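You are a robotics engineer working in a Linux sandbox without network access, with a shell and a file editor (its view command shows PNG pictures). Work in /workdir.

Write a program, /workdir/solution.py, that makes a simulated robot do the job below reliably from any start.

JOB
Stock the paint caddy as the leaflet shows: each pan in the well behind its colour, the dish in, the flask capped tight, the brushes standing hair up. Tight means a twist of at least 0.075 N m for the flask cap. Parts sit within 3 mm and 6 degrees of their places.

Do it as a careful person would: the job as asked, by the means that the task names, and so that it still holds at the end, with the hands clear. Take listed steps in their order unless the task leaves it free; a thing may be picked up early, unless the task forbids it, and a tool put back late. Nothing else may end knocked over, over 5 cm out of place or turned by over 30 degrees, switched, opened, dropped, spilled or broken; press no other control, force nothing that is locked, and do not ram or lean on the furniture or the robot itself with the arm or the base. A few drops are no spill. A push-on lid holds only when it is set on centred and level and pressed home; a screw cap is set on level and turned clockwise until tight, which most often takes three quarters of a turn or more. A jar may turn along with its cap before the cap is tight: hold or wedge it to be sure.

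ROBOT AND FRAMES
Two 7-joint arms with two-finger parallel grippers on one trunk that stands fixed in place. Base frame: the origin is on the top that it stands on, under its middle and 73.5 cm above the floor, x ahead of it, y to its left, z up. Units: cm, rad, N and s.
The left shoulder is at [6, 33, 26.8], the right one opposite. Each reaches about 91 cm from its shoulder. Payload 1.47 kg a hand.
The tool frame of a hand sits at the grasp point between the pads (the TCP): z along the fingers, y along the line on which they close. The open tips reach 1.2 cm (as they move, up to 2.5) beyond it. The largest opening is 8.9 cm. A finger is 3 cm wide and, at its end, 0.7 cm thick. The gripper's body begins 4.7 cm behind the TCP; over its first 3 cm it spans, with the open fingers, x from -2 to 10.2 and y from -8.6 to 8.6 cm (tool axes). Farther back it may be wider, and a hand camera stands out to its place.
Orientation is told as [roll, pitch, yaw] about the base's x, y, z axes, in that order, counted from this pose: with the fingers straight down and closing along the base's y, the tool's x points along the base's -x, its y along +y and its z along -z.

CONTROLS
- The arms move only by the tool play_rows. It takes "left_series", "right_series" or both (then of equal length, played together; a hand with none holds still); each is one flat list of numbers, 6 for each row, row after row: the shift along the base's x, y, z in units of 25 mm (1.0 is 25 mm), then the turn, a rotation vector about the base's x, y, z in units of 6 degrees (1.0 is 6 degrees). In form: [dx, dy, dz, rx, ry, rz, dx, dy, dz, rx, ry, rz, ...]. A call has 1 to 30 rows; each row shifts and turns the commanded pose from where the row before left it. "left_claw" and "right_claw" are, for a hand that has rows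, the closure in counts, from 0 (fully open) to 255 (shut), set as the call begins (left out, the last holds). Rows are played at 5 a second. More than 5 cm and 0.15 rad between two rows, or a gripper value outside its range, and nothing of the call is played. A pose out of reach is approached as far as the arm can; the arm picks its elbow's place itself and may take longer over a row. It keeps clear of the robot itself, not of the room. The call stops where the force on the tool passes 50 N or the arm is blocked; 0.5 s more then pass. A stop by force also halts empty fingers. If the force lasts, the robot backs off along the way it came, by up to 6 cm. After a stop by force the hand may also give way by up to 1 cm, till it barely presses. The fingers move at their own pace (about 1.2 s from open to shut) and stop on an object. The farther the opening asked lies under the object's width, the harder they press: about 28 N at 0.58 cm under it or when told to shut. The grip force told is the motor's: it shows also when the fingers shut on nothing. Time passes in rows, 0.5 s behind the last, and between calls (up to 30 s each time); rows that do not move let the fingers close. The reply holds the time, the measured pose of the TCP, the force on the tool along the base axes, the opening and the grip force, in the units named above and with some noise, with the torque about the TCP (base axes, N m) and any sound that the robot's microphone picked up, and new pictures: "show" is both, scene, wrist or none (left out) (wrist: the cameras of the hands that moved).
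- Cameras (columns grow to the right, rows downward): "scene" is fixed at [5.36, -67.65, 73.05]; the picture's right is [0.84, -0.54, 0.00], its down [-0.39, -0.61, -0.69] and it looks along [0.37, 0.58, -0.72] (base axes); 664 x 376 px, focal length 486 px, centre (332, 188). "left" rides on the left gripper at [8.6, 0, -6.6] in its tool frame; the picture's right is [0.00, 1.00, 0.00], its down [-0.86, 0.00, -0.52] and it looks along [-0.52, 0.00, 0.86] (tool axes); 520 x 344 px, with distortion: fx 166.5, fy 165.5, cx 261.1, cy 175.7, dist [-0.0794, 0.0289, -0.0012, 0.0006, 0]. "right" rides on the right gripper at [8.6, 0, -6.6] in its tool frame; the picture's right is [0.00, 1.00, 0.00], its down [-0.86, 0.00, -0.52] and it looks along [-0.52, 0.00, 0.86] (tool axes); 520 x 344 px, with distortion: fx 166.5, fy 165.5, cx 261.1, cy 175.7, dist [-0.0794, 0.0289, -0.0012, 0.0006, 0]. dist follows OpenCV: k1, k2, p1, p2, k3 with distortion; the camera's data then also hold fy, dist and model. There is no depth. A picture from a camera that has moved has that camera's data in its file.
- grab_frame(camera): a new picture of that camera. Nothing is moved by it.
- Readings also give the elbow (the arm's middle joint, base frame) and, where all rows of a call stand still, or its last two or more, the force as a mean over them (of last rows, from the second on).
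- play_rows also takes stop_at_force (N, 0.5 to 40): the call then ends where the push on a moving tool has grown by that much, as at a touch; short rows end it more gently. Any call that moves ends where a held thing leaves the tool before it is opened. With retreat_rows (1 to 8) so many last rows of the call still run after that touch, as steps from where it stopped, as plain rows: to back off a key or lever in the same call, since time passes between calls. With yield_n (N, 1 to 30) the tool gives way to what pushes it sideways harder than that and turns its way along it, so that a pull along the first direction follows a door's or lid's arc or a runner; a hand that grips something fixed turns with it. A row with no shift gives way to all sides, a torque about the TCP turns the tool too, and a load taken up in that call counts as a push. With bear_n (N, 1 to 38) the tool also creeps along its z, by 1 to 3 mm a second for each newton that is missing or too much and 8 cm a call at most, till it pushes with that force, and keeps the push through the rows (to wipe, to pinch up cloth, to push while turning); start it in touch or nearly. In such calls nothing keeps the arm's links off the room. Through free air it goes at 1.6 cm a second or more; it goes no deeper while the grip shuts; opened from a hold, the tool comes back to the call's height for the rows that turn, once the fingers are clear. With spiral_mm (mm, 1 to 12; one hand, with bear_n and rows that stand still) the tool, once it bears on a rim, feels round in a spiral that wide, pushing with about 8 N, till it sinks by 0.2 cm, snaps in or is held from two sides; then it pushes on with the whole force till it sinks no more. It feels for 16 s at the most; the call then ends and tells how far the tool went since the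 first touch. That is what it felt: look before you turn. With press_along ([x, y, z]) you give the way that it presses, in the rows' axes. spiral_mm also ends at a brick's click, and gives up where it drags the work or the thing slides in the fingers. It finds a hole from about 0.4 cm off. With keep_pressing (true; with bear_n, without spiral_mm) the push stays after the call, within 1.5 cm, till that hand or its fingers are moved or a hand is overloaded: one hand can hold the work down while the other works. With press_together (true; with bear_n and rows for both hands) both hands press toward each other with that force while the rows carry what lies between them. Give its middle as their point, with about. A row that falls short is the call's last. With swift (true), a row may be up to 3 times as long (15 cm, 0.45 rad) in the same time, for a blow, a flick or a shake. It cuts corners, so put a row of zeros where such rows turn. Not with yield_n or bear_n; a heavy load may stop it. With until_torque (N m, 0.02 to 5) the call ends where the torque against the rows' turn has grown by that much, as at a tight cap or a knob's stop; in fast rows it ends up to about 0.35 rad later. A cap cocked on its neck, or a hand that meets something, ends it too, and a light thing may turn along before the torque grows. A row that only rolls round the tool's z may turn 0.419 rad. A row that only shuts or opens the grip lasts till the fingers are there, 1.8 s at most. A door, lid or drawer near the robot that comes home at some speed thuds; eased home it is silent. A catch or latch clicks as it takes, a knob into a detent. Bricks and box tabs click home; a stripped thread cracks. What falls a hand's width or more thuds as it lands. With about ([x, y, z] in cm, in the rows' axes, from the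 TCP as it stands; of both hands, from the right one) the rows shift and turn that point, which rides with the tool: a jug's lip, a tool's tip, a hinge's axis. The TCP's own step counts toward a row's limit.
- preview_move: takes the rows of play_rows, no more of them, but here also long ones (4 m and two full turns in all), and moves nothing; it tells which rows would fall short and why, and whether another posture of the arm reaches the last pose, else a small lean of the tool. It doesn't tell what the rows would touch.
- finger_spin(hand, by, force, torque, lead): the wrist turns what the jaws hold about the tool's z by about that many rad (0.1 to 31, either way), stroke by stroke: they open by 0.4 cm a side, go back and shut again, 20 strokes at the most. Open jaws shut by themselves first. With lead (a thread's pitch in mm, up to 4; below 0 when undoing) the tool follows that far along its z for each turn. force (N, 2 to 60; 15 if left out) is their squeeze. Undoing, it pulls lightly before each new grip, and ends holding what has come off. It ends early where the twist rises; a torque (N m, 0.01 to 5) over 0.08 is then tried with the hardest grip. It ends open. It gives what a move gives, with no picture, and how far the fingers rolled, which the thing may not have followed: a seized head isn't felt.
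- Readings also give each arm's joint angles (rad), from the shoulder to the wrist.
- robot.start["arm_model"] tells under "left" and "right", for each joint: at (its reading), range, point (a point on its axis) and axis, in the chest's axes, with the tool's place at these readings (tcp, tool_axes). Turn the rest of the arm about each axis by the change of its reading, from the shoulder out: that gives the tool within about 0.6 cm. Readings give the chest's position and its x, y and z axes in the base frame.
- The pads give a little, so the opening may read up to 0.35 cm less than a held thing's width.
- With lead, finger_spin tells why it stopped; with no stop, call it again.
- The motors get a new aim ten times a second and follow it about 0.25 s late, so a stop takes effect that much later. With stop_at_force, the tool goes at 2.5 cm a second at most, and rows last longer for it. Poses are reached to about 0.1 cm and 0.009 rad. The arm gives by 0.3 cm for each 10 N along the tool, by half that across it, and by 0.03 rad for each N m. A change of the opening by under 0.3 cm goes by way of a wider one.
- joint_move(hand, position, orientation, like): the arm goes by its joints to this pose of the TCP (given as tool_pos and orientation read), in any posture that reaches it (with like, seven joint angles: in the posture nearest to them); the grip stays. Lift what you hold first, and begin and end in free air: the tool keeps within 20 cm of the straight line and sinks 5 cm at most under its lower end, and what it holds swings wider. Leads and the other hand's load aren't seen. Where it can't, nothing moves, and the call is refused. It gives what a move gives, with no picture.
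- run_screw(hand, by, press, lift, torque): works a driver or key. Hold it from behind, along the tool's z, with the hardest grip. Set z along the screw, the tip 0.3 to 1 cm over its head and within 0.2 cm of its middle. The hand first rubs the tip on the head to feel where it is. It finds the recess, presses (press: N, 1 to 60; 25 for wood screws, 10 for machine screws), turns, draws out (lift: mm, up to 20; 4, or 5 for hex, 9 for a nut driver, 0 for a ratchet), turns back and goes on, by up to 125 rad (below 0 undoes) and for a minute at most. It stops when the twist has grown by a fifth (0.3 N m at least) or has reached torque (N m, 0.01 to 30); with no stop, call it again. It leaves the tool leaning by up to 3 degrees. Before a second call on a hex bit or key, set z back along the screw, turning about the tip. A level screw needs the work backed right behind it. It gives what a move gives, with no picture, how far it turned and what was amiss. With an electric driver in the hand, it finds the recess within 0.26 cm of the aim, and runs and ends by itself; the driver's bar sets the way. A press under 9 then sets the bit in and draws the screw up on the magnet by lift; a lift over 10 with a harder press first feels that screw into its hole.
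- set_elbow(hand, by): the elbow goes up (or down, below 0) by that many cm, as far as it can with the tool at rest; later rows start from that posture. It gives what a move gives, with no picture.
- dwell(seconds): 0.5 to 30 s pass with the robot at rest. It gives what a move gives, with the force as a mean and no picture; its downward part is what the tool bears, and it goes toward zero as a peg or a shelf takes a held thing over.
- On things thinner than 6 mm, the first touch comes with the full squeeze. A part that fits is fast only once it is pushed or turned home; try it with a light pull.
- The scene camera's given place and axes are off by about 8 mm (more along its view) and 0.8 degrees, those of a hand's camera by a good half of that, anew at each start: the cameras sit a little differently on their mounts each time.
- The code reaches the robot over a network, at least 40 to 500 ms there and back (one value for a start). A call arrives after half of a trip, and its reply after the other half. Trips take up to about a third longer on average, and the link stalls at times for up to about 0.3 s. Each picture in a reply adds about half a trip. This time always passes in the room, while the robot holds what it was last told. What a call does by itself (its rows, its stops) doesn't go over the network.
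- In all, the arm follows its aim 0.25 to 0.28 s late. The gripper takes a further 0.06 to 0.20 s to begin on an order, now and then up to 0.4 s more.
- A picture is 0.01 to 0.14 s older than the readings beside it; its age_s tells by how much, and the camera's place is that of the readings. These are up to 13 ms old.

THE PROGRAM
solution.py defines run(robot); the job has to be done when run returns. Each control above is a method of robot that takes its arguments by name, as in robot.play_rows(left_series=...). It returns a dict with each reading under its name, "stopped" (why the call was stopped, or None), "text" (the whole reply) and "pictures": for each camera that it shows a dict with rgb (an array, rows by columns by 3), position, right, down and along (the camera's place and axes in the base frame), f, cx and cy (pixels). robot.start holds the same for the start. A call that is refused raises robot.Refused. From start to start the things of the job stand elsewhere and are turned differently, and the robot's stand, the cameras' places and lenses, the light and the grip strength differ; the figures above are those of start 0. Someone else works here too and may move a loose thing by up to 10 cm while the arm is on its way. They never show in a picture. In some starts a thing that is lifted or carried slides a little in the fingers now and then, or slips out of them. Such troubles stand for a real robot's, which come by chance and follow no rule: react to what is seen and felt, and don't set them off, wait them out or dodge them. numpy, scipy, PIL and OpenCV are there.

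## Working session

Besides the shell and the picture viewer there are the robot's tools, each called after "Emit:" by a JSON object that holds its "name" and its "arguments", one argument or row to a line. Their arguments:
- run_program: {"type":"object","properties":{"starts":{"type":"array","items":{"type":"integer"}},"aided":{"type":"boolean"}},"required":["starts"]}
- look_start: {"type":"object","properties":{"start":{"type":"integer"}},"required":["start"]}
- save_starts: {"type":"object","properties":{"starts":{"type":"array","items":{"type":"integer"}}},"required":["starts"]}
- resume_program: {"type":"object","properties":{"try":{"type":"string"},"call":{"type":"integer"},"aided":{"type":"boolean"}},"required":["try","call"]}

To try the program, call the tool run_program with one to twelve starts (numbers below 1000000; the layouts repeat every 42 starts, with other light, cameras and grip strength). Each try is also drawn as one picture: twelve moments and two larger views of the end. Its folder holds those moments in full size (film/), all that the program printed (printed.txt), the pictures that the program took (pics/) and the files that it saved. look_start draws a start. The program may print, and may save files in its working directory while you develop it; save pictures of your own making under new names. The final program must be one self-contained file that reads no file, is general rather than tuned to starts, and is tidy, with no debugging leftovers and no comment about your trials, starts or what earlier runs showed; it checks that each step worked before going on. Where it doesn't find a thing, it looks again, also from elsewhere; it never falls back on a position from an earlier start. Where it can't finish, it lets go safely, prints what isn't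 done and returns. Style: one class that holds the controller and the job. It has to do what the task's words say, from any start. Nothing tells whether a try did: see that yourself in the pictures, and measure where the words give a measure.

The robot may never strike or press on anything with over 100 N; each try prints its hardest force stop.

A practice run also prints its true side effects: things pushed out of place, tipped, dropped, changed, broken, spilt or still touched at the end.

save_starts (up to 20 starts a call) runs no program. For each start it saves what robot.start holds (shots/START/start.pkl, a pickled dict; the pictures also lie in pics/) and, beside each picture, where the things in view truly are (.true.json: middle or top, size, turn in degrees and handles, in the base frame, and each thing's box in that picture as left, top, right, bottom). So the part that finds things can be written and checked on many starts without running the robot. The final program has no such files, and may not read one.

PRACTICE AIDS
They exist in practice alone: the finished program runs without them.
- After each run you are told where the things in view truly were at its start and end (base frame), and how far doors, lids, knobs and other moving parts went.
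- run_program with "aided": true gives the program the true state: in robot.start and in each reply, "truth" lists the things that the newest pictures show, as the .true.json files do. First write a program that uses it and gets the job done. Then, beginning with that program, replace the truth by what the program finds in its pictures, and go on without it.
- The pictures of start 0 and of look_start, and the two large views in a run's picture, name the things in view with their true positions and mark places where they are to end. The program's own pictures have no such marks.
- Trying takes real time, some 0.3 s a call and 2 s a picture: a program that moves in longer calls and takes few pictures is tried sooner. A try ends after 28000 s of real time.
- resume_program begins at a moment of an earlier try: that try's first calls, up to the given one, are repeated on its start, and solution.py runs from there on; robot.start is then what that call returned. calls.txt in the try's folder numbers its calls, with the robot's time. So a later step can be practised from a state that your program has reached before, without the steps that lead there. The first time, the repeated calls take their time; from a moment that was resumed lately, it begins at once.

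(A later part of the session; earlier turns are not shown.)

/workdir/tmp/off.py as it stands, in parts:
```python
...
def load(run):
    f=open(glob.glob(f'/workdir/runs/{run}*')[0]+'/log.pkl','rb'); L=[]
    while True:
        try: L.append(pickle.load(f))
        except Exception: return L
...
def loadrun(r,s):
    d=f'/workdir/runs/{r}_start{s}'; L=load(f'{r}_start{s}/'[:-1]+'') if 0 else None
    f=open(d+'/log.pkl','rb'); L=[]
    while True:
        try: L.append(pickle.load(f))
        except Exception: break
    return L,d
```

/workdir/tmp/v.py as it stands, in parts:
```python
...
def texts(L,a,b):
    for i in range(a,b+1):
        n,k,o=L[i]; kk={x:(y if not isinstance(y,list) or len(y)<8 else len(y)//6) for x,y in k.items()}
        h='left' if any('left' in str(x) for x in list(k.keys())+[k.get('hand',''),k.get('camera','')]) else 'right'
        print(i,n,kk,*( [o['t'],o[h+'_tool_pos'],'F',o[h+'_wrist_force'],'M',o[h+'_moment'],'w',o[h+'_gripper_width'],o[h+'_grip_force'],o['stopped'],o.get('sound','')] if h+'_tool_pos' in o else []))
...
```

View /workdir/runs/015_start7/film.png

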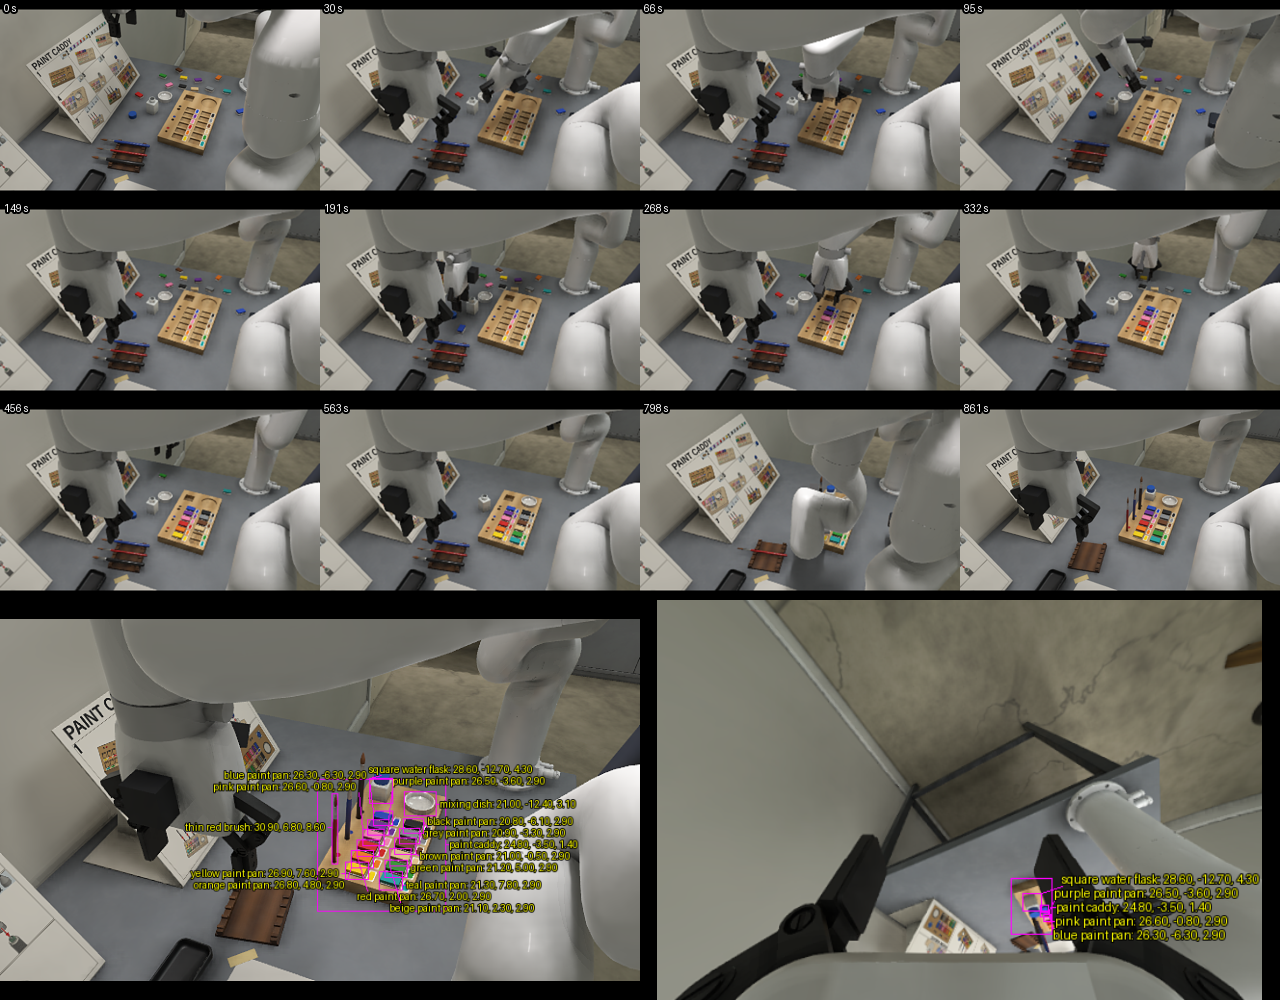

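```bash
cd /workdir && cat runs/015_start7/printed.txt | cut -c1-230 | head -150; ls shots/0 shots/0/pics; python3 -c "
import json
d=json.load(open('shots/0/pics/000_scene.true.json'))
print(type(d)); print(json.dumps(d)[:1500])"
```

```text
[40 68s] calib right True (array([25.  , -3.21,  0.  ]), -92.2, 'tilt', 0.0) [0.084, 0.639, 0.187, 0.002, -0.001, 0.001]
[58 103s] calib left True (array([25.01, -3.21,  0.  ]), -92.0, 'tilt', 0.0) [-0.114, 0.333, -0.336, 0.003, -0.005, -0.011]
[72 125s] found; missing [] leaflets [(array([53.75, -3.  ,  0.  ]), 3.0)] dt 16.3
[75 125s] PLAN blue pan {} ('left', array([46.99, -1.49,  3.54, -0.3 ,  3.75]), 4.6) dt 0.1
   REFUSED joint_move it found no way there; nothing moved
[76 145s]   travel FAILED left [ 10.33 -14.63   6.88  -0.3    2.26] [35.97 33.02 27.    0.   -4.68] None it found no way there; nothing moved
[76 145s]   pick False w 4.65 None
[79 145s] PLAN blue pan {} ('left', array([47.03, -1.49,  3.61, -0.45,  3.75]), 4.6) dt 0.1
   REFUSED joint_move it found no way there; nothing moved
[80 148s]   travel FAILED left [ 10.67 -15.04   6.76  -0.45   2.26] [35.97 33.02 26.99  0.   -4.68] None it found no way there; nothing moved
[80 148s]   pick False w 4.65 None
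[83 148s] PLAN blue pan {} None dt 0.1
[95 148s] PLAN blue pan {'anyhow': True} ('right', array([20.01,  1.32,  3.16,  0.6 ,  5.05]), 4.5) dt 0.4
[99 166s]   again blue pan ok [  9.53 -13.79   0.71] d [-0.07 -0.05] sc 0.45 miss 0.13 [([9.6, -13.7, 0.7], -50.0, 0)]
[101 171s]   pick True w 2.0 
[105 177s]   hold d [-0. -0.] 0.0 deg sc 0.26 [40.01  6.52  2.18] [([39.9, 7.3, 2.2], -178.0, 0)]
[107 181s]   lower True err [0.02 0.02 0.01] pitch 0.60  he force on the tool changed by as much as was asked; the 
[109 185s] PLAN blue pan {} ('right', array([52.14,  0.86,  3.21,  0.  ,  2.28]), 4.6) dt 0.1
[113 193s]   again blue pan ok [39.97  7.19  0.72] d [-0.06  0.67] sc 0.46 miss 0.14 [([39.9, 7.3, 0.7], -178.0, 0)]
[115 198s]   pick True w 3.2 
[119 204s]   hold d [-0.15  0.28] 3.7 deg sc 0.45 [26.51 -6.25  4.66] [([26.5, -6.2, 4.8], -92.0, 1)]
[121 209s]   lower True err [-0.02  0.03  0.02] pitch -0.07  he force on the tool changed by as much as was asked; the 
[124 212s]   placed blue pan off 0.15 (array([ 0.03,  0.14, -0.01]), 'sc 0.52') goal [26.49 -6.09  2.92] [([26.5, -6.0, 2.9], -92.0, 0)]
[124 212s] PLAN purple pan {} ('right', array([23.61,  0.2 ,  3.21,  0.  ,  1.87]), 4.6) dt 0.1
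[128 220s]   again purple pan ok [ 29.09 -28.26   0.71] d [-0.05  0.01] sc 0.47 miss 0.08 [([29.0, -28.2, 0.7], -63.0, 0)]
[130 225s]   pick True w 3.2 
[134 232s]   hold d [-0.01 -0.  ] -0.0 deg sc 0.32 [26.56 -3.32  4.98] [([26.5, -3.4, 5.0], 88.0, 0)]
[136 236s]   lower True err [0.   0.03 0.  ] pitch 0.00  he force on the tool changed by as much as was asked; the 
[139 239s]   placed purple pan off 0.14 (array([ 0.03, -0.1 , -0.02]), 'sc 0.50') goal [26.6  -3.29  2.92] [([26.6, -3.3, 2.9], 88.0, 0)]
[139 239s] PLAN pink pan {} ('right', array([35.81,  0.37,  3.21,  0.  ,  2.15]), 4.6) dt 0.1
[143 246s]   again pink pan ok [ 39.41 -20.18   0.71] d [-0.04  0.01] sc 0.51 miss 0.02 [([39.4, -20.2, 0.7], 144.0, 0)]
[145 251s]   pick True w 3.18 
[149 258s]   hold d [-0.02 -0.  ] -0.0 deg sc 0.34 [26.7  -0.45  4.97] [([26.7, -0.5, 5.0], -92.0, 0)]
[151 262s]   lower True err [0.05 0.06 0.  ] pitch 0.00  he force on the tool changed by as much as was asked; the 
[154 265s]   placed pink pan off 0.13 (array([ 0.04, -0.02, -0.05]), 'sc 0.53') goal [26.7  -0.47  2.92] [([26.7, -0.4, 2.9], -92.0, 0)]
[154 265s] PLAN red pan {} ('right', array([48.4 ,  0.51,  3.21,  0.  ,  3.84]), 4.6) dt 0.1
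[158 271s]   again red pan ok [48.41 -9.52  0.71] d [ 0.12 -0.06] sc 0.47 miss 0.15 [([48.4, -9.5, 0.7], -112.0, 0)]
[160 276s]   pick True w 3.19 
[164 283s]   hold d [-0. -0.] 0.0 deg sc 0.38 [26.79  2.38  5.01] [([26.8, 2.3, 5.0], -92.0, 0)]
[166 288s]   lower True err [-0.01  0.12 -0.02] pitch -0.00  he force on the tool changed by as much as was asked; the 
[169 291s]   placed red pan off 0.18 (array([-0.07,  0.12,  0.09]), 'sc 0.50') goal [26.83  2.31  2.92] [([26.8, 2.3, 2.9], -92.0, 0)]
[171 291s] PLAN orange pan {} ('right', array([15.31, -0.01,  3.54, -0.3 ,  2.87]), 4.6) dt 0.1
[175 299s]   again orange pan ok [ 21.27 -33.15   0.71] d [ 0.08 -0.05] sc 0.44 miss 0.04 [([21.2, -33.1, 0.7], -16.0, 0)]
[177 304s]   pick True w 3.18 
[181 311s]   hold d [-0.01 -0.  ] -0.0 deg sc 0.42 [27.03  5.07  4.98] [([27.0, 4.9, 4.9], 88.0, 4)]
[184 318s]   lower True err [0.05 0.11 0.12] pitch -0.30 spiral t sank and bears again, or is held from two sides; the com
[187 322s]   placed orange pan off 0.24 (array([ 0.06, -0.07,  0.04]), 'sc 0.45') goal [26.9   5.11  2.92] [([27.0, 5.1, 2.9], 88.0, 0)]
[187 322s] PLAN yellow pan {} ('right', array([29.85,  0.18,  3.21,  0.  ,  4.63]), 4.6) dt 0.1
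[191 329s]   again yellow pan ok [ 35.3  -27.63   0.72] d [-0.07  0.  ] sc 0.50 miss 0.09 [([35.3, -27.6, 0.7], -85.0, 0)]
[193 334s]   pick True w 3.16 
[197 341s]   hold d [-0.02 -0.  ] 0.0 deg sc 0.43 [26.95  7.89  5.09] [([26.9, 7.9, 5.1], -92.0, 0)]
[199 346s]   lower True err [0.01 0.06 0.02] pitch -0.00  he force on the tool changed by as much as was asked; the 
[202 349s]   placed yellow pan off 0.13 (array([ 0.02,  0.02, -0.02]), 'sc 0.48') goal [27.    7.85  2.92] [([27.0, 7.9, 2.9], -92.0, 0)]
[202 349s] PLAN black pan {} ('right', array([30.31,  0.4 ,  3.21,  0.  ,  4.32]), 4.6) dt 0.1
[206 355s]   again black pan ok [ 33.95 -21.32   0.71] d [-0.01 -0.04] sc 0.49 miss 0.02 [([33.9, -21.3, 0.7], -89.0, 0)]
[208 360s]   pick True w 3.22 
[212 366s]   hold d [-0.01  0.26] 5.5 deg sc 0.46 [20.87 -5.93  4.8 ] [([20.8, -5.9, 4.9], -92.0, 1)]
[212 366s]   caddy True (array([25.03, -3.24,  0.  ]), -92.2)
[214 371s]   lower True err [-0.01  0.04  0.08] pitch -0.10  he force on the tool changed by as much as was asked; the 
[217 374s]   placed black pan off 0.17 (array([-0.  ,  0.14,  0.  ]), 'sc 0.52') goal [20.9  -5.89  2.92] [([20.9, -5.8, 2.9], -92.0, 0)]
[218 374s] PLAN grey pan {} ('right', array([19.48,  0.5 ,  3.21,  0.  ,  3.98]), 4.6) dt 0.1
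[222 381s]   again grey pan ok [ 23.04 -23.63   0.71] d [-0.04 -0.02] sc 0.51 miss 0.07 [([23.0, -23.6, 0.7], -104.0, 0)]
[224 386s]   pick True w 3.19 
[228 393s]   hold d [-0.03 -0.  ] 0.0 deg sc 0.32 [21.14 -3.17  5.05] [([21.1, -3.2, 5.1], -92.0, 1)]
[230 397s]   lower True err [0.03 0.04 0.04] pitch -0.00  he force on the tool changed by as much as was asked; the 
[233 400s]   placed grey pan off 0.10 (array([ 0.01, -0.02, -0.01]), 'sc 0.42') goal [21.02 -3.1   2.92] [([21.1, -3.0, 2.9], -92.0, 0)]
[233 400s] PLAN brown pan {} ('right', array([33.14, -0.  ,  3.21,  0.  ,  4.26]), 4.6) dt 0.1
[237 407s]   again brown pan ok [ 39.04 -33.03   0.71] d [-0.1  -0.03] sc 0.38 miss 0.16 [([39.1, -33.0, 0.7], -120.0, 0)]
[239 412s]   pick True w 3.24 
[243 418s]   hold d [-0.01 -0.  ] 0.0 deg sc 0.28 [21.19 -0.23  4.97] [([21.2, -0.3, 5.0], -93.0, 0)]
[245 423s]   lower True err [0.02 0.09 0.03] pitch -0.00  he force on the tool changed by as much as was asked; the 
[248 426s]   placed brown pan off 0.11 (array([ 0.  , -0.01,  0.04]), 'sc 0.47') goal [21.1  -0.28  2.92] [([21.1, -0.3, 2.9], -92.0, 0)]
[248 426s] PLAN beige pan {} ('right', array([25.67,  0.48,  3.21,  0.  ,  4.51]), 4.6) dt 0.1
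[252 432s]   again beige pan ok [ 28.79 -21.14   0.71] d [0.01 0.02] sc 0.47 miss 0.16 [([28.8, -21.1, 0.7], -74.0, 0)]
[254 438s]   pick True w 3.22 
[258 444s]   hold d [-0.03 -0.  ] 0.0 deg sc 0.36 [21.12  2.52  5.09] [([21.1, 2.5, 5.1], -92.0, 0)]
[260 448s]   lower True err [0.02 0.04 0.04] pitch -0.00  he force on the tool changed by as much as was asked; the 
[263 451s]   placed beige pan off 0.14 (array([ 0.06, -0.04, -0.07]), 'sc 0.47') goal [21.24  2.52  2.92] [([21.3, 2.6, 2.9], -92.0, 0)]
[263 451s] PLAN green pan {} ('right', array([39.1 ,  0.18,  3.21,  0.  ,  4.34]), 4.6) dt 0.0
[267 458s]   again green pan ok [ 44.4  -25.97   0.72] d [-0.08  0.06] sc 0.40 miss 0.12 [([44.4, -26.0, 0.7], -101.0, 0)]
[269 463s]   pick True w 3.2 
[273 470s]   hold d [-0.21  0.22] 2.4 deg sc 0.48 [21.37  5.2   4.79] [([21.4, 5.4, 5.0], -92.0, 0)]
[276 481s]   lower True err [-0.13 -0.21 -0.17] pitch -0.04 spiral t sank and bears again, or is held from two sides; the com
[279 484s]   placed green pan off 0.17 (array([-0.02,  0.05,  0.01]), 'sc 0.45') goal [21.26  5.28  2.92] [([21.2, 5.4, 2.9], -92.0, 0)]
[280 484s] PLAN teal pan {} ('right', array([13.34,  0.71,  3.54, -0.3 ,  4.03]), 4.6) dt 0.1
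[284 491s]   again teal pan ok [ 16.16 -24.43   0.71] d [ 0.04 -0.01] sc 0.47 miss 0.31 [([16.1, -24.4, 0.7], -87.0, 0)]
[286 496s]   pick True w 3.21 
[290 504s]   hold d [-0.02 -0.  ] 0.0 deg sc 0.42 [21.37  8.15  4.85] [([21.4, 8.2, 4.9], -92.0, 0)]
[293 511s]   lower True err [-0.01 -0.02 -0.  ] pitch -0.30 spiral t sank and bears again, or is held from two sides; the com
[296 514s]   placed teal pan off 0.17 (array([-0.03,  0.07,  0.06]), 'sc 0.53') goal [21.33  8.07  2.92] [([21.3, 8.2, 2.9], -92.0, 0)]
[296 514s] PLAN dish {} ('right', array([38.59,  0.58,  3.07,  0.  ,  3.07]), 6.9) dt 0.7
[300 523s]   again dish ok [ 38.27 -11.99   0.84] d [-0.08 -0.05] sc 0.66 miss 0.12 [([38.3, -11.9, 0.9], 28.0, 0)]
[302 528s]   pick True w 5.5 
[306 533s]   hold d [-0.04 -0.  ] -0.0 deg sc 0.47 [ 21.15 -12.26   5.12] [([21.2, -12.2, 5.2], 57.0, 0)]
[308 538s]   lower True err [-0.01  0.02 -0.01] pitch 0.00  he force on the tool changed by as much as was asked; the 
[311 540s]   placed dish off 0.13 (array([0.06, 0.05, 0.01]), 'sc 0.61') goal [ 21.17 -12.24   3.04] [([21.2, -12.1, 3.1], 57.0, 0)]
[311 540s] PLAN flask {} ('right', array([45.32,  0.72,  5.04,  0.  ,  3.84]), 4.8) dt 0.2
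[315 548s]   again flask ok [40.14 -3.18  3.09] d [ 0.   -0.02] sc 0.45 miss 0.12 [([40.1, -3.1, 3.1], -99.0, 0)]
[317 554s]   pick True w 3.4 
   STOP 319 joint_move stopped (right hand): the held thing left the tool; the commanded pose is now the measured one
[319 558s]   travel FAILED right [ 28.8  -12.51   9.44   0.    -3.18] [ 29.41 -12.02  13.15   0.    -3.1 ] stopped (right hand): the held thing left the tool; the commanded pose is now the measured one None
[319 558s]   put FAILED w 0.0 stopped (right hand): the held thing left the tool; the commanded pose is now the measured one
[343 593s] found; missing [] leaflets [(array([53.75, -3.  ,  0.  ]), 3.0)] dt 1.6
[343 593s] PLAN flask {} ('right', array([40.66,  0.72,  5.04,  0.  ,  1.78]), 4.8) dt 0.3
[347 602s]   again flask ok [36.54 -6.15  3.09] d [ 0.   -0.02] sc 0.41 miss 0.29 [([36.5, -6.1, 3.1], -126.0, 0)]
[349 606s]   pick True w 3.41 
[353 612s]   hold d [0.01 0.  ] -0.0 deg sc 0.29 [ 28.86 -12.59   7.39] [([28.7, -12.6, 7.4], -92.0, 0)]
[355 617s]   lower True err [ 0.   -0.01  0.01] pitch 0.00  the force on the tool changed by as much as was asked; the
[358 620s]   placed flask off 0.16 (array([ 0.05, -0.02, -0.02]), 'sc 0.39') goal [ 28.72 -12.52   4.29] [([28.7, -12.5, 4.3], -92.0, 0)]
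[358 620s] PLAN cap {} ('right', array([52.87,  0.72,  2.77,  0.  ,  2.91]), 4.2) dt 0.1
[362 627s]   again cap ok [45.86  1.77  0.7 ] d [ 0.04 -0.02] sc 0.48 miss 0.39 []
[364 632s]   pick True w 2.85 
[368 638s]   hold d [-0.01 -0.  ] 0.0 deg sc 0.24 [ 28.78 -12.53   9.38] []
[370 642s]   lower True err [0.08 0.02 0.  ] pitch -0.00  he force on the tool changed by as much as was asked; the 
[371 714s]   tighten True the twist at the wrist rose to the torque asked for 18.343 8 [ 28.71 -12.38   9.11]
[374 716s]   placed cap off 0.12 (array([ 0.04,  0.01, -0.08]), 'sc 0.60') goal [ 28.73 -12.52   6.98] []
[374 716s] PLAN black brush {} ('left', array([35.06, -0.31,  3.83, -0.5 ,  3.63]), 2.5) dt 0.1
[380 728s]   again black brush ok [40.5  22.57  1.88] d [0.09 0.06] sc 0.47 miss 0.16 []
[382 734s]   pick True w 1.05 
[386 743s]   hold d [-0.01 -0.  ] -0.1 deg sc 0.43 [30.71 -4.94 12.35] []
[388 749s]   lower True err [-0.01 -0.03 -0.09] pitch 1.07  he force on the tool changed by as much as was asked; the 
[391 752s]   placed black brush off 1.26 (array([ 0.13, -0.62, -0.14]), 'sc 0.51') goal [30.62 -4.99  8.6 ] []
[391 752s] PLAN blue brush {} ('left', array([38.88, -0.47,  3.8 , -0.5 ,  3.79]), 2.3) dt 0.1
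[395 761s]   again blue brush ok [41.81 15.49  1.85] d [ 0.21 -0.  ] sc 0.54 miss 0.14 []
[397 766s]   pick True w 0.86 
[401 775s]   hold d [0.01 0.  ] -0.0 deg sc 0.43 [30.95  1.   12.31] []
[404 798s]   lower True err [-0.09  0.05 -0.22] pitch 1.07 spiral 
[407 802s]   caddy True (array([24.87, -3.52,  0.  ]), -92.2)
[407 802s]   placed blue brush off 0.86 (array([ 0.21, -0.43, -0.11]), 'sc 0.53') goal [30.73  0.76  8.6 ] []
[407 802s] PLAN red brush {} ('left', array([36.84, -0.39,  3.57, -0.5 ,  3.71]), 2.1) dt 0.1
[411 811s]   again red brush ok [40.98 19.01  1.63] d [-0.07 -0.12] sc 0.52 miss 0.16 [([41.2, 19.1, 1.8], -80.0, 90)]
[413 816s]   pick True w 0.71 
[417 825s]   hold d [-0. -0.] -0.1 deg sc 0.47 [30.99  6.8  12.43] [([30.9, 6.9, 12.6], -152.0, 0)]
[420 848s]   lower True err [-0.    0.01 -0.39] pitch 1.07 spiral 
[423 852s]   placed red brush off 0.15 (array([ 0.04,  0.02, -0.03]), 'sc 0.50') goal [30.88  6.74  8.6 ] [([30.9, 6.8, 8.6], -150.0, 0)]
[427 860s] END done 18
                                                                                                   
                                                                                                   
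                                                                                                   
                                                                                                   
                                                                                                   
                                                                                                   
                                                                                                   
                                                                                                   
                                                                                                   
                                                                                                   
                                                                                                   
                                                                                                   
                                                                                                   
                                                                                                   
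shots/0:
pics
start.pkl

shots/0/pics:
000_left.json
000_left.png
000_left.true.json
000_right.json
000_right.png
000_right.true.json
000_scene.json
000_scene.png
000_scene.true.json
<class 'dict'>
{"time_s": 0.0, "things": [{"name": "paint caddy", "centre": [25.7, -3.6, 1.4], "size": [27.0, 15.0, 2.8], "yaw": 103.0, "tilt": 0, "foot_top_z": [0.0, 2.8], "box": [199, 147, 313, 269]}, {"name": "yellow paint pan", "centre": [34.2, -27.6, 0.7], "size": [2.0, 3.2, 1.4], "yaw": -88.0, "tilt": 0, "foot_top_z": [0.0, 1.5], "box": [331, 263, 352, 282]}, {"name": "orange paint pan", "centre": [15.5, -26.5, 0.7], "size": [2.0, 3.2, 1.4], "yaw": -84.0, "tilt": 0, "foot_top_z": [0.0, 1.5], "box": [229, 308, 252, 330]}, {"name": "red paint pan", "centre": [45.5, -18.6, 0.7], "size": [2.0, 3.2, 1.4], "yaw": -44.0, "tilt": 0, "foot_top_z": [0.0, 1.5], "box": [358, 205, 371, 222]}, {"name": "pink paint pan", "centre": [27.5, -26.5, 0.7], "size": [2.0, 3.2, 1.4], "yaw": -88.0, "tilt": 0, "foot_top_z": [0.0, 1.5], "box": [294, 275, 316, 296]}, {"name": "purple paint pan", "centre": [44.9, -32.6, 0.7], "size": [2.0, 3.2, 1.4], "yaw": -108.0, "tilt": 0, "foot_top_z": [0.0, 1.5], "box": [396, 258, 417, 274]}, {"name": "blue paint pan", "centre": [18.3, -21.5, 0.7], "size": [2.0, 3.2, 1.4], "yaw": -84.0, "tilt": 0, "foot_top_z": [0.0, 1.5], "box": [233, 278, 255, 299]}, {"name": "teal paint pan", "centre": [16.4, -32.7, 0.7], "size": [2.0, 3.2, 1.4], "yaw": -83.0, "tilt": 0, "foot_top_z": [0.0, 1.5], "box": [251, 335, 275, 359]}, {"name": "green paint pan", "centre": [40.9, -18.9, 0.7], "size": [2.0, 3.2, 1.4], "yaw": -3.0, "tilt": 0, "foot_top_z": [0.0, 1.5], "box": [337, 215, 354, 234]}, {"
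```

```bash
cd /workdir && for d in runs/012_start2 runs/015_*; do echo $d; grep -A6 "PLAN red brush" $d/printed.txt | cut -c1-200 | grep -E "hold|lower|placed|PLAN|caddy"; done; python3 - <<'E'
import json,glob
for f in sorted(glob.glob('/workdir/shots/*/pics/*.true.json'))[:40]:
    for t in json.load(open(f))['things']:
        if 'brush' in t['name'] and f.split('/')[3] in('0','1'): print(f[-30:],t)
E
```

```text
runs/012_start2
[510 835s] PLAN red brush {} ('left', array([30.8 , -0.42,  3.6 , -0.5 ,  3.58]), 2.1) dt 0.1
[521 857s]   hold d [ 0.02 -0.02] -0.2 deg sc 0.36 [31.8   6.44 12.45] [([31.8, 6.5, 12.6], -141.0, 0)]
[521 857s]   caddy True (array([25.09, -3.67,  0.  ]), -96.6)
[523 861s]   lower True err [-0.01 -0.01 -0.21] pitch 1.07  
[526 864s]   placed red brush off 0.20 (array([ 0.08, -0.02, -0.05]), 'sc 0.47') goal [31.96  6.1   8.6 ] [([32.0, 6.1, 8.6], -141.0, 0)]
runs/015_start0
[372 756s] PLAN red brush {} ('left', array([32.96, -0.41,  3.69, -0.5 ,  3.52]), 2.1) dt 0.1
[382 776s]   hold d [-0.16  0.26] -0.7 deg sc 0.51 [ 22.46 -14.36  12.03] [([22.6, -14.3, 12.4], 146.0, 0)]
[384 780s]   lower True err [ 0.03 -0.01 -0.26] pitch 1.08  
[387 783s]   placed red brush off 0.13 (array([-0.04,  0.01, -0.06]), 'sc 0.53') goal [ 22.58 -14.27   8.6 ] [([22.6, -14.2, 8.6], 146.0, 0)]
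runs/015_start12
[383 678s] PLAN red brush {} ('left', array([45.73, -0.88,  3.58, -0.5 ,  3.8 ]), 2.1) dt 0.1
[394 699s]   hold d [-0.16  0.18] -1.2 deg sc 0.53 [ 27.89 -14.38  12.17] [([27.9, -14.2, 12.6], -159.0, 0)]
[396 703s]   lower True err [-0.02  0.04 -0.2 ] pitch 1.09  
[399 705s]   placed red brush off 0.20 (array([-0.06, -0.07, -0.02]), 'sc 0.37') goal [ 27.78 -14.23   8.6 ] [([27.6, -14.0, 8.6], -157.0, 3)]
runs/015_start19
[363 720s] PLAN red brush {} ('left', array([32.12, -0.49,  3.73, -0.5 ,  3.53]), 2.1) dt 0.1
[375 742s]   hold d [-0.07  0.3 ] -0.7 deg sc 0.48 [30.06  6.97 12.14] [([30.0, 7.0, 12.4], -165.0, 0)]
[377 746s]   lower True err [ 0.06 -0.04 -0.26] pitch 1.08  
runs/015_start23
[389 765s] PLAN red brush {} ('left', array([29.93, -0.47,  3.63, -0.5 ,  3.5 ]), 2.1) dt 0.1
[400 786s]   hold d [0.02 0.  ] -0.1 deg sc 0.49 [32.51  4.55 12.13] [([32.5, 4.6, 12.3], -143.0, 0)]
[400 786s]   caddy True (array([23.22, -3.12,  0.  ]), -112.1)
[402 790s]   lower True err [ 0.05 -0.01 -0.23] pitch 1.07  
[405 793s]   placed red brush off inf None goal [32.43  4.47  8.6 ] [([32.9, 4.8, 8.6], -143.0, 3)]
runs/015_start5
[716 1504s] PLAN red brush {} ('left', array([51.91, -1.03,  3.51, -0.5 ,  4.21]), 2.1) dt 0.1
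[726 1528s]   hold d [-0.01 -0.  ] 0.0 deg sc 0.36 [ 29.27 -23.39  12.26] [([29.2, -23.2, 12.5], -133.0, 0)]
[728 1534s]   lower True err [ 0.05  0.   -0.28] pitch 1.07  he force on the tool changed by as much as was asked; the 
[731 1537s]   placed red brush off 0.25 (array([-0.01, -0.1 , -0.08]), 'sc 0.54') goal [ 29.29 -23.29   8.6 ] [([29.3, -23.2, 8.6], -133.0, 0)]
runs/015_start7
[407 802s] PLAN red brush {} ('left', array([36.84, -0.39,  3.57, -0.5 ,  3.71]), 2.1) dt 0.1
[417 825s]   hold d [-0. -0.] -0.1 deg sc 0.47 [30.99  6.8  12.43] [([30.9, 6.9, 12.6], -152.0, 0)]
[420 848s]   lower True err [-0.    0.01 -0.39] pitch 1.07 spiral 
[423 852s]   placed red brush off 0.15 (array([ 0.04,  0.02, -0.03]), 'sc 0.50') goal [30.88  6.74  8.6 ] [([30.9, 6.8, 8.6], -150.0, 0)]
hots/0/pics/000_left.true.json {'name': 'thin red brush', 'centre': [37.6, 19.9, 1.7], 'size': [0.7, 0.7, 16.0], 'yaw': -92.0, 'tilt': 90, 'foot_top_z': [1.3, 2.2], 'box': [336, 30, 365, 122]}
ots/0/pics/000_right.true.json {'name': 'thin red brush', 'centre': [37.6, 19.9, 1.7], 'size': [0.7, 0.7, 16.0], 'yaw': -92.0, 'tilt': 90, 'foot_top_z': [1.3, 2.2], 'box': [521, 74, 598, 135]}
ots/0/pics/000_scene.true.json {'name': 'thin red brush', 'centre': [37.6, 19.9, 1.7], 'size': [0.7, 0.7, 16.0], 'yaw': -92.0, 'tilt': 90, 'foot_top_z': [1.3, 2.2], 'box': [210, 107, 274, 129]}
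hots/1/pics/000_left.true.json {'name': 'thin red brush', 'centre': [25.1, 19.6, 1.7], 'size': [0.7, 0.7, 16.0], 'yaw': -94.0, 'tilt': 90, 'foot_top_z': [1.3, 2.2], 'box': [385, -23, 419, 48]}
ots/1/pics/000_right.true.json {'name': 'thin red brush', 'centre': [25.1, 19.6, 1.7], 'size': [0.7, 0.7, 16.0], 'yaw': -94.0, 'tilt': 90, 'foot_top_z': [1.3, 2.2]}
ots/1/pics/000_scene.true.json {'name': 'thin red brush', 'centre': [25.1, 19.6, 1.7], 'size': [0.7, 0.7, 16.0], 'yaw': -94.0, 'tilt': 90, 'foot_top_z': [1.3, 2.2], 'box': [206, 182, 213, 265]}
```

```bash
cd /workdir/tmp && cat > q10.py <<'E'
from v import *
for r,s,a,b in (('015',12,394,399),('015',23,400,405),('015',0,382,387),('015',19,375,380),('012',2,521,526)):
    L,d=loadrun(r,s); print(r,s); texts(L,a-1,b); print(L[b][2].get('left_orientation'),L[b-3][2].get('left_orientation'))
    for i in range(a,b+1):
        print('   ',i,[(t['centre'],t['tilt']) for t in L[i][2].get('truth',[]) if 'red brush' in t['name']])
E
python3 q10.py | cut -c1-260
```

```text
015 12
393 play_rows {'left_series': 5} 698.8 [27.65, -12.21, 11.34] F [-0.9, 0.0, -0.2] M [-0.03, 0.0, -0.01] w 0.67 27.3 None 
394 grab_frame {'camera': 'left'}
395 play_rows {'left_series': [-0.024815680104219952, 0.02210552258654701, -0.37368638841073504, -0.20629710374436686, -0.01659567076997785, 0.014203519446979694]} 700.0 [27.57, -12.12, 10.4] F [1.0, 0.1, -0.4] M [0.04, -0.02, -0.01] w 0.67 27.9 None 
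396 play_rows {'left_series': 12, 'stop_at_force': 3} 703.0 [27.5, -12.07, 7.55] F [1.6, -1.0, 0.7] M [-0.08, -0.08, 0.04] w 0.67 27.6 None 
397 play_rows {'left_series': 2, 'left_claw': 206} 704.4 [27.5, -12.07, 7.47] F [-0.3, 0.6, -0.7] M [0.01, -0.01, -0.04] w 1.7 0.1 None 
398 play_rows {'left_series': 2} 705.4 [27.2, -9.09, 9.16] F [0.4, 0.0, -0.5] M [-0.02, 0.01, -0.02] w 1.7 0.0 None 
399 grab_frame {'camera': 'left'}
None [-0.004, 1.094, 1.693]
    394 [([27.9, -14.2, 12.6], 0)]
    395 [([27.8, -14.0, 11.7], 1)]
    396 [([27.8, -14.0, 8.8], 1)]
    397 [([27.6, -14.0, 8.6], 3)]
    398 [([27.6, -14.0, 8.6], 3)]
    399 [([27.6, -14.0, 8.6], 3)]
015 23
399 play_rows {'left_series': 5} 785.8 [31.8, 6.42, 10.91] F [-0.7, 0.8, -0.2] M [0.01, -0.02, -0.04] w 0.68 27.7 None 
400 grab_frame {'camera': 'left'}
401 play_rows {'left_series': [-0.02583130000539171, -0.0731318298981595, -0.4273396665784247, -0.0022614218452529154, 0.0010140642001995209, -0.01256762883787245]} 787.1 [31.65, 6.22, 9.98] F [0.4, 0.5, -0.4] M [0.0, 0.0, 0.0] w 0.68 28.1 None 
402 play_rows {'left_series': 12, 'stop_at_force': 3} 790.2 [31.73, 6.28, 7.23] F [-0.2, -0.4, 0.4] M [0.0, -0.01, -0.03] w 0.68 28.1 None 
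403 play_rows {'left_series': 2, 'left_claw': 206} 791.7 [31.72, 6.27, 7.23] F [0.5, -0.2, -0.4] M [0.0, 0.03, 0.01] w 1.68 0.2 None 
404 play_rows {'left_series': 2} 792.8 [30.36, 9.18, 8.87] F [0.3, 0.4, 0.1] M [0.03, -0.02, 0.0] w 1.68 0.0 None 
405 grab_frame {'camera': 'left'}
None [-0.002, 1.075, 1.971]
    400 [([32.5, 4.6, 12.3], 0)]
    401 [([32.4, 4.4, 11.4], 0)]
    402 [([32.5, 4.5, 8.6], 0)]
    403 [([32.9, 4.8, 8.6], 3)]
    404 [([32.9, 4.8, 8.6], 3)]
    405 [([32.9, 4.8, 8.6], 3)]
015 0
381 play_rows {'left_series': 4} 775.8 [24.03, -13.09, 11.25] F [0.0, 0.3, 0.3] M [-0.02, -0.03, -0.02] w 0.68 27.9 None 
382 grab_frame {'camera': 'left'}
383 play_rows {'left_series': [0.04255586629382151, 0.04259786369981668, -0.3429547468245964, -0.0796269684162031, 0.09206706552677747, 0.0022549952015606463]} 777.2 [24.08, -12.96, 10.43] F [0.3, 0.1, -0.2] M [-0.02, 0.02, 0.0] w 0.68 27.8 None 
384 play_rows {'left_series': 12, 'stop_at_force': 3} 780.3 [24.15, -12.95, 7.55] F [-2.3, -1.6, 0.4] M [-0.07, 0.09, 0.01] w 0.68 27.4 None 
385 play_rows {'left_series': 2, 'left_claw': 206} 781.8 [24.13, -12.91, 7.47] F [-0.5, 0.5, 0.1] M [0.0, 0.03, 0.04] w 1.66 0.0 None 
386 play_rows {'left_series': 2} 783.0 [26.42, -10.95, 9.18] F [0.4, 1.2, -0.3] M [-0.03, 0.02, 0.0] w 1.66 0.0 None 
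387 grab_frame {'camera': 'left'}
None [0.005, 1.087, 0.717]
    382 [([22.6, -14.3, 12.4], 0)]
    383 [([22.7, -14.2, 11.6], 1)]
    384 [([22.7, -14.2, 8.7], 1)]
    385 [([22.6, -14.3, 8.6], 0)]
    386 [([22.6, -14.2, 8.6], 0)]
    387 [([22.6, -14.2, 8.6], 0)]
015 19
374 play_rows {'left_series': 4} 742.0 [30.01, 9.16, 11.11] F [0.9, 1.2, -0.6] M [0.0, -0.03, 0.04] w 0.69 22.8 None 
375 grab_frame {'camera': 'left'}
376 play_rows {'left_series': [-0.011075757548688614, 0.09448748826550499, -0.3695747154833313, -0.11799805793007674, -0.0031057350692005737, -0.010003933913063938]} 743.4 [30.0, 9.46, 10.13] F [1.5, -0.3, 0.1] M [0.0, -0.01, 0.03] w 0.69 23.1 None 
377 play_rows {'left_series': 12, 'stop_at_force': 3} 746.5 [30.01, 9.4, 7.31] F [0.3, 0.1, 0.2] M [0.02, 0.0, -0.04] w 0.69 22.8 None 
378 play_rows {'left_series': 2, 'left_claw': 206} 748.0 [30.01, 9.4, 7.31] F [0.6, -0.6, -0.5] M [0.03, -0.02, -0.04] w 1.67 0.1 None 
379 play_rows {'left_series': 2} 749.1 [29.85, 12.55, 8.87] F [-0.4, -0.4, 0.2] M [0.0, 0.0, 0.03] w 1.67 0.1 None 
380 grab_frame {'camera': 'left'}
None [0.003, 1.084, 1.578]
    375 [([30.0, 7.0, 12.4], 0)]
    376 [([30.0, 7.3, 11.4], 0)]
    377 [([30.0, 7.3, 8.6], 0)]
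    378 [([30.0, 7.3, 8.6], 0)]
    379 [([30.0, 7.3, 8.6], 0)]
    380 [([30.0, 7.3, 8.6], 0)]
012 2
520 play_rows {'left_series': 5} 856.6 [30.99, 8.21, 11.16] F [0.6, 0.1, 0.1] M [0.01, -0.02, -0.01] w 0.68 21.7 None 
521 grab_frame {'camera': 'left'}
522 play_rows {'left_series': [0.0953835646875234, -0.13299904726662853, -0.4589183057114298, -0.010922855581161982, -0.007789054022414746, -0.1394542832575233]} 858.0 [31.18, 7.9, 10.03] F [-0.1, 0.8, -0.5] M [0.03, 0.01, -0.02] w 0.68 22.0 None 
523 play_rows {'left_series': 12, 'stop_at_force': 3} 861.1 [31.18, 7.89, 7.16] F [-0.6, -0.2, 1.1] M [-0.02, 0.01, 0.03] w 0.68 21.8 None 
524 play_rows {'left_series': 2, 'left_claw': 206} 862.4 [31.18, 7.91, 7.04] F [0.1, 0.4, -0.3] M [-0.01, 0.0, -0.02] w 1.68 0.0 None 
525 play_rows {'left_series': 2} 863.5 [29.96, 10.76, 8.73] F [-0.3, 0.2, 0.2] M [0.04, -0.03, 0.02] w 1.68 0.2 None 
526 grab_frame {'camera': 'left'}
None [0.003, 1.075, 1.984]
    521 [([31.8, 6.5, 12.6], 0)]
    522 [([31.9, 6.2, 11.4], 0)]
    523 [([31.9, 6.2, 8.6], 0)]
    524 [([32.0, 6.1, 8.6], 0)]
    525 [([32.0, 6.1, 8.6], 0)]
    526 [([32.0, 6.1, 8.6], 0)]
```

```bash
cd /workdir && cp -r src tmp/src_v2 && cp tmp/sol_core.py tmp/sol_core_v2.py && cat tmp/q8.py && python3 - <<'E'
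import pickle,numpy as np
s=pickle.load(open('/workdir/shots/0/start.pkl','rb'))
print(s.keys()); print(np.array(s['arm_model']['right']['range']))
E
cat runs/015_start12/printed.txt | grep -A12 "PLAN grey" | cut -c1-220 | head -30;  cat runs/015_start5/printed.txt | grep -E "FAILED|REFUSED|STOP|LOST|None" | cut -c1-220 | head -50
```

```text
from v import *
TH={t.name:t for t in list_things()}
def tr(v,name):
    T=[t for t in v.truth or [] if t['name'].endswith(name.replace(' pan',' paint pan'))]
    return T[0] if T else None
for s in (0,5,7,12,19,23):
    L,E,V,m=getrun('015',s); out=[]
    for e in E:
        if e[1]!='hold': continue
        v=[v for v in V if v.n==e[0]][0]; th=TH[e[2]]; t=tr(v,e[2]); h0=e[3]
        if t is None or th.kind=='brush': continue
        d=apply(inverse(v.tool),t['centre'])-apply(h0,th.middle)
        sh=np.array([x*v.tool[:3,0]+z*v.tool[:3,2] for x in np.arange(-.8,.81,.08) for z in np.arange(-.8,1.21,.08)])
        p=scan_shape([v],th.shape,[v.tool@nudged(h0,th.middle,np.array([0,0,0,0,a,0])) for a in (0,)],sh)
        h1=inverse(v.tool)@p
        p=fit_shape([v],th.shape,lambda x:v.tool@nudged(h1,th.middle,np.array([x[0],0,x[1],0,x[2],0])),(.3,.3,.02))
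        d2=apply(inverse(v.tool)@p,th.middle)-apply(h0,th.middle)
        out.append((d[[0,2]],d2[[0,2]]))
        if length(d)>.22 or length(d2)>.25: print(s,e[0],e[2],'true',d,t['tilt'],'fit',d2[[0,2]],'sc0 %.2f sc %.2f'%(shape_score([v],th.shape,v.tool@h0)[0],shape_score([v],th.shape,p)[0]))
    a=np.array(out); print('  ',s,'true mean',a[:,0].mean(0),a[:,0].std(0),'fit-true',(a[:,1]-a[:,0]).mean(0),(a[:,1]-a[:,0]).std(0),'fit',a[:,1].mean(0),a[:,1].std(0))
dict_keys(['stopped', 'text', 't', 'left_tool_pos', 'left_orientation', 'left_wrist_force', 'left_moment', 'left_gripper_width', 'left_grip_force', 'left_joint angles', 'left_elbow', 'right_tool_pos', 'right_orientation', 'right_wrist_force', 'right_moment', 'right_gripper_width', 'right_grip_force', 'right_joint angles', 'right_elbow', 'chest position', 'chest axes', 'pictures', 'arm_model'])
[[-3.05433  3.05433]
 [-2.02458  2.05949]
 [-3.05433  3.05433]
 [-0.05236  3.15905]
 [-3.05433  3.05433]
 [-1.65806  3.10669]
 [-3.05433  3.05433]]
[197 329s] PLAN grey pan {} None dt 0.0
[197 329s] PLAN grey pan {'anyhow': True} None dt 0.2
Not done: the grey pan is not in its place.
[198 329s] PLAN brown pan {} ('right', array([44.48, -0.46,  3.21,  0.  ,  2.04]), 4.6) dt 0.1
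[202 336s]   again brown pan ok [ 45.89 -52.71   0.71] d [-0.02 -0.09] sc 0.57 miss 0.18 [([46.0, -52.6, 0.7], -90.0, 0)]
[204 339s]   pick True w 3.19 
[206 339s]   put FAILED w 3.19 None
[212 342s] PLAN brown pan {} ('right', array([44.53, -0.46,  3.53, -0.3 ,  2.03]), 4.6) dt 0.1
[216 346s]   again brown pan ok [ 45.82 -52.71   0.71] d [-0.03 -0.  ] sc 0.56 miss 0.09 [([45.9, -52.6, 0.7], -90.0, 0)]
[218 350s]   pick True w 3.18 
[223 356s]   hold d [0.01 0.  ] -0.0 deg sc 0.36 [ 18.85 -22.62   4.92] [([18.9, -22.7, 5.0], 99.0, 0)]
[226 376s]   lower True err [ 0.03  0.03 -0.02] pitch -0.30 spiral 
[229 379s]   caddy True (array([ 23.17, -24.87,   0.  ]), -81.5)
[229 379s]   placed brown pan off 0.13 (array([ 0.01, -0.03, -0.09]), 'sc 0.55') goal [ 18.8  -22.69   2.92] [([18.8, -22.6, 2.9], 98.0, 0)]
   REFUSED joint_move it found no way there; nothing moved
[43 74s]   travel FAILED left [ 13.15 -18.49  14.     0.     3.37] [35.99 33.   27.    0.   -4.68] None it found no way there; nothing moved
[70 118s] PLAN blue pan {} None dt 0.0
[230 508s]   put FAILED w 3.21 None
[240 519s]   again black pan LOST [ 19.71 -36.82   5.02] d [0. 0.] sc 0.07 miss 0.53 [([20.7, -37.8, 3.5], -55.0, 0)]
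[240 519s]   pick False w 4.6 None
[323 661s]   again black pan LOST [43.65 -1.06  0.72] d [0. 0.] sc 0.00 miss 0.07 [([20.7, -37.8, 3.5], -55.0, 0)]
[323 661s]   pick False w 4.63 None
[362 732s]   again black pan LOST [43.66 -1.08  0.72] d [0. 0.] sc 0.06 miss 0.11 [([20.7, -37.8, 3.5], -55.0, 0)]
[362 732s]   pick False w 4.63 None
[401 800s]   again black pan LOST [43.65 -1.08  0.72] d [0. 0.] sc 0.06 miss 0.12 [([20.7, -37.8, 3.5], -55.0, 0)]
[401 800s]   pick False w 4.61 None
[432 847s] PLAN grey pan {} None dt 0.2
[465 910s] PLAN brown pan {} None dt 0.3
[479 936s] PLAN brown pan {} None dt 0.3
[493 960s] PLAN brown pan {} None dt 0.2
[507 986s] PLAN brown pan {} None dt 0.4
[521 1012s] PLAN brown pan {} None dt 0.2
[535 1037s] PLAN brown pan {} None dt 0.3
[549 1062s] PLAN brown pan {} None dt 0.2
[563 1087s] PLAN brown pan {} None dt 0.3
   REFUSED joint_move it found no way there; nothing moved
[692 1452s]   travel FAILED left [ 28.83 -33.69  11.08   1.07  -4.14] [41.01 -7.44 19.02 -0.5  -3.1 ] None it found no way there; nothing moved
[701 1470s]   placed black brush off inf None goal [ 29.91 -35.28   8.6 ] []
```

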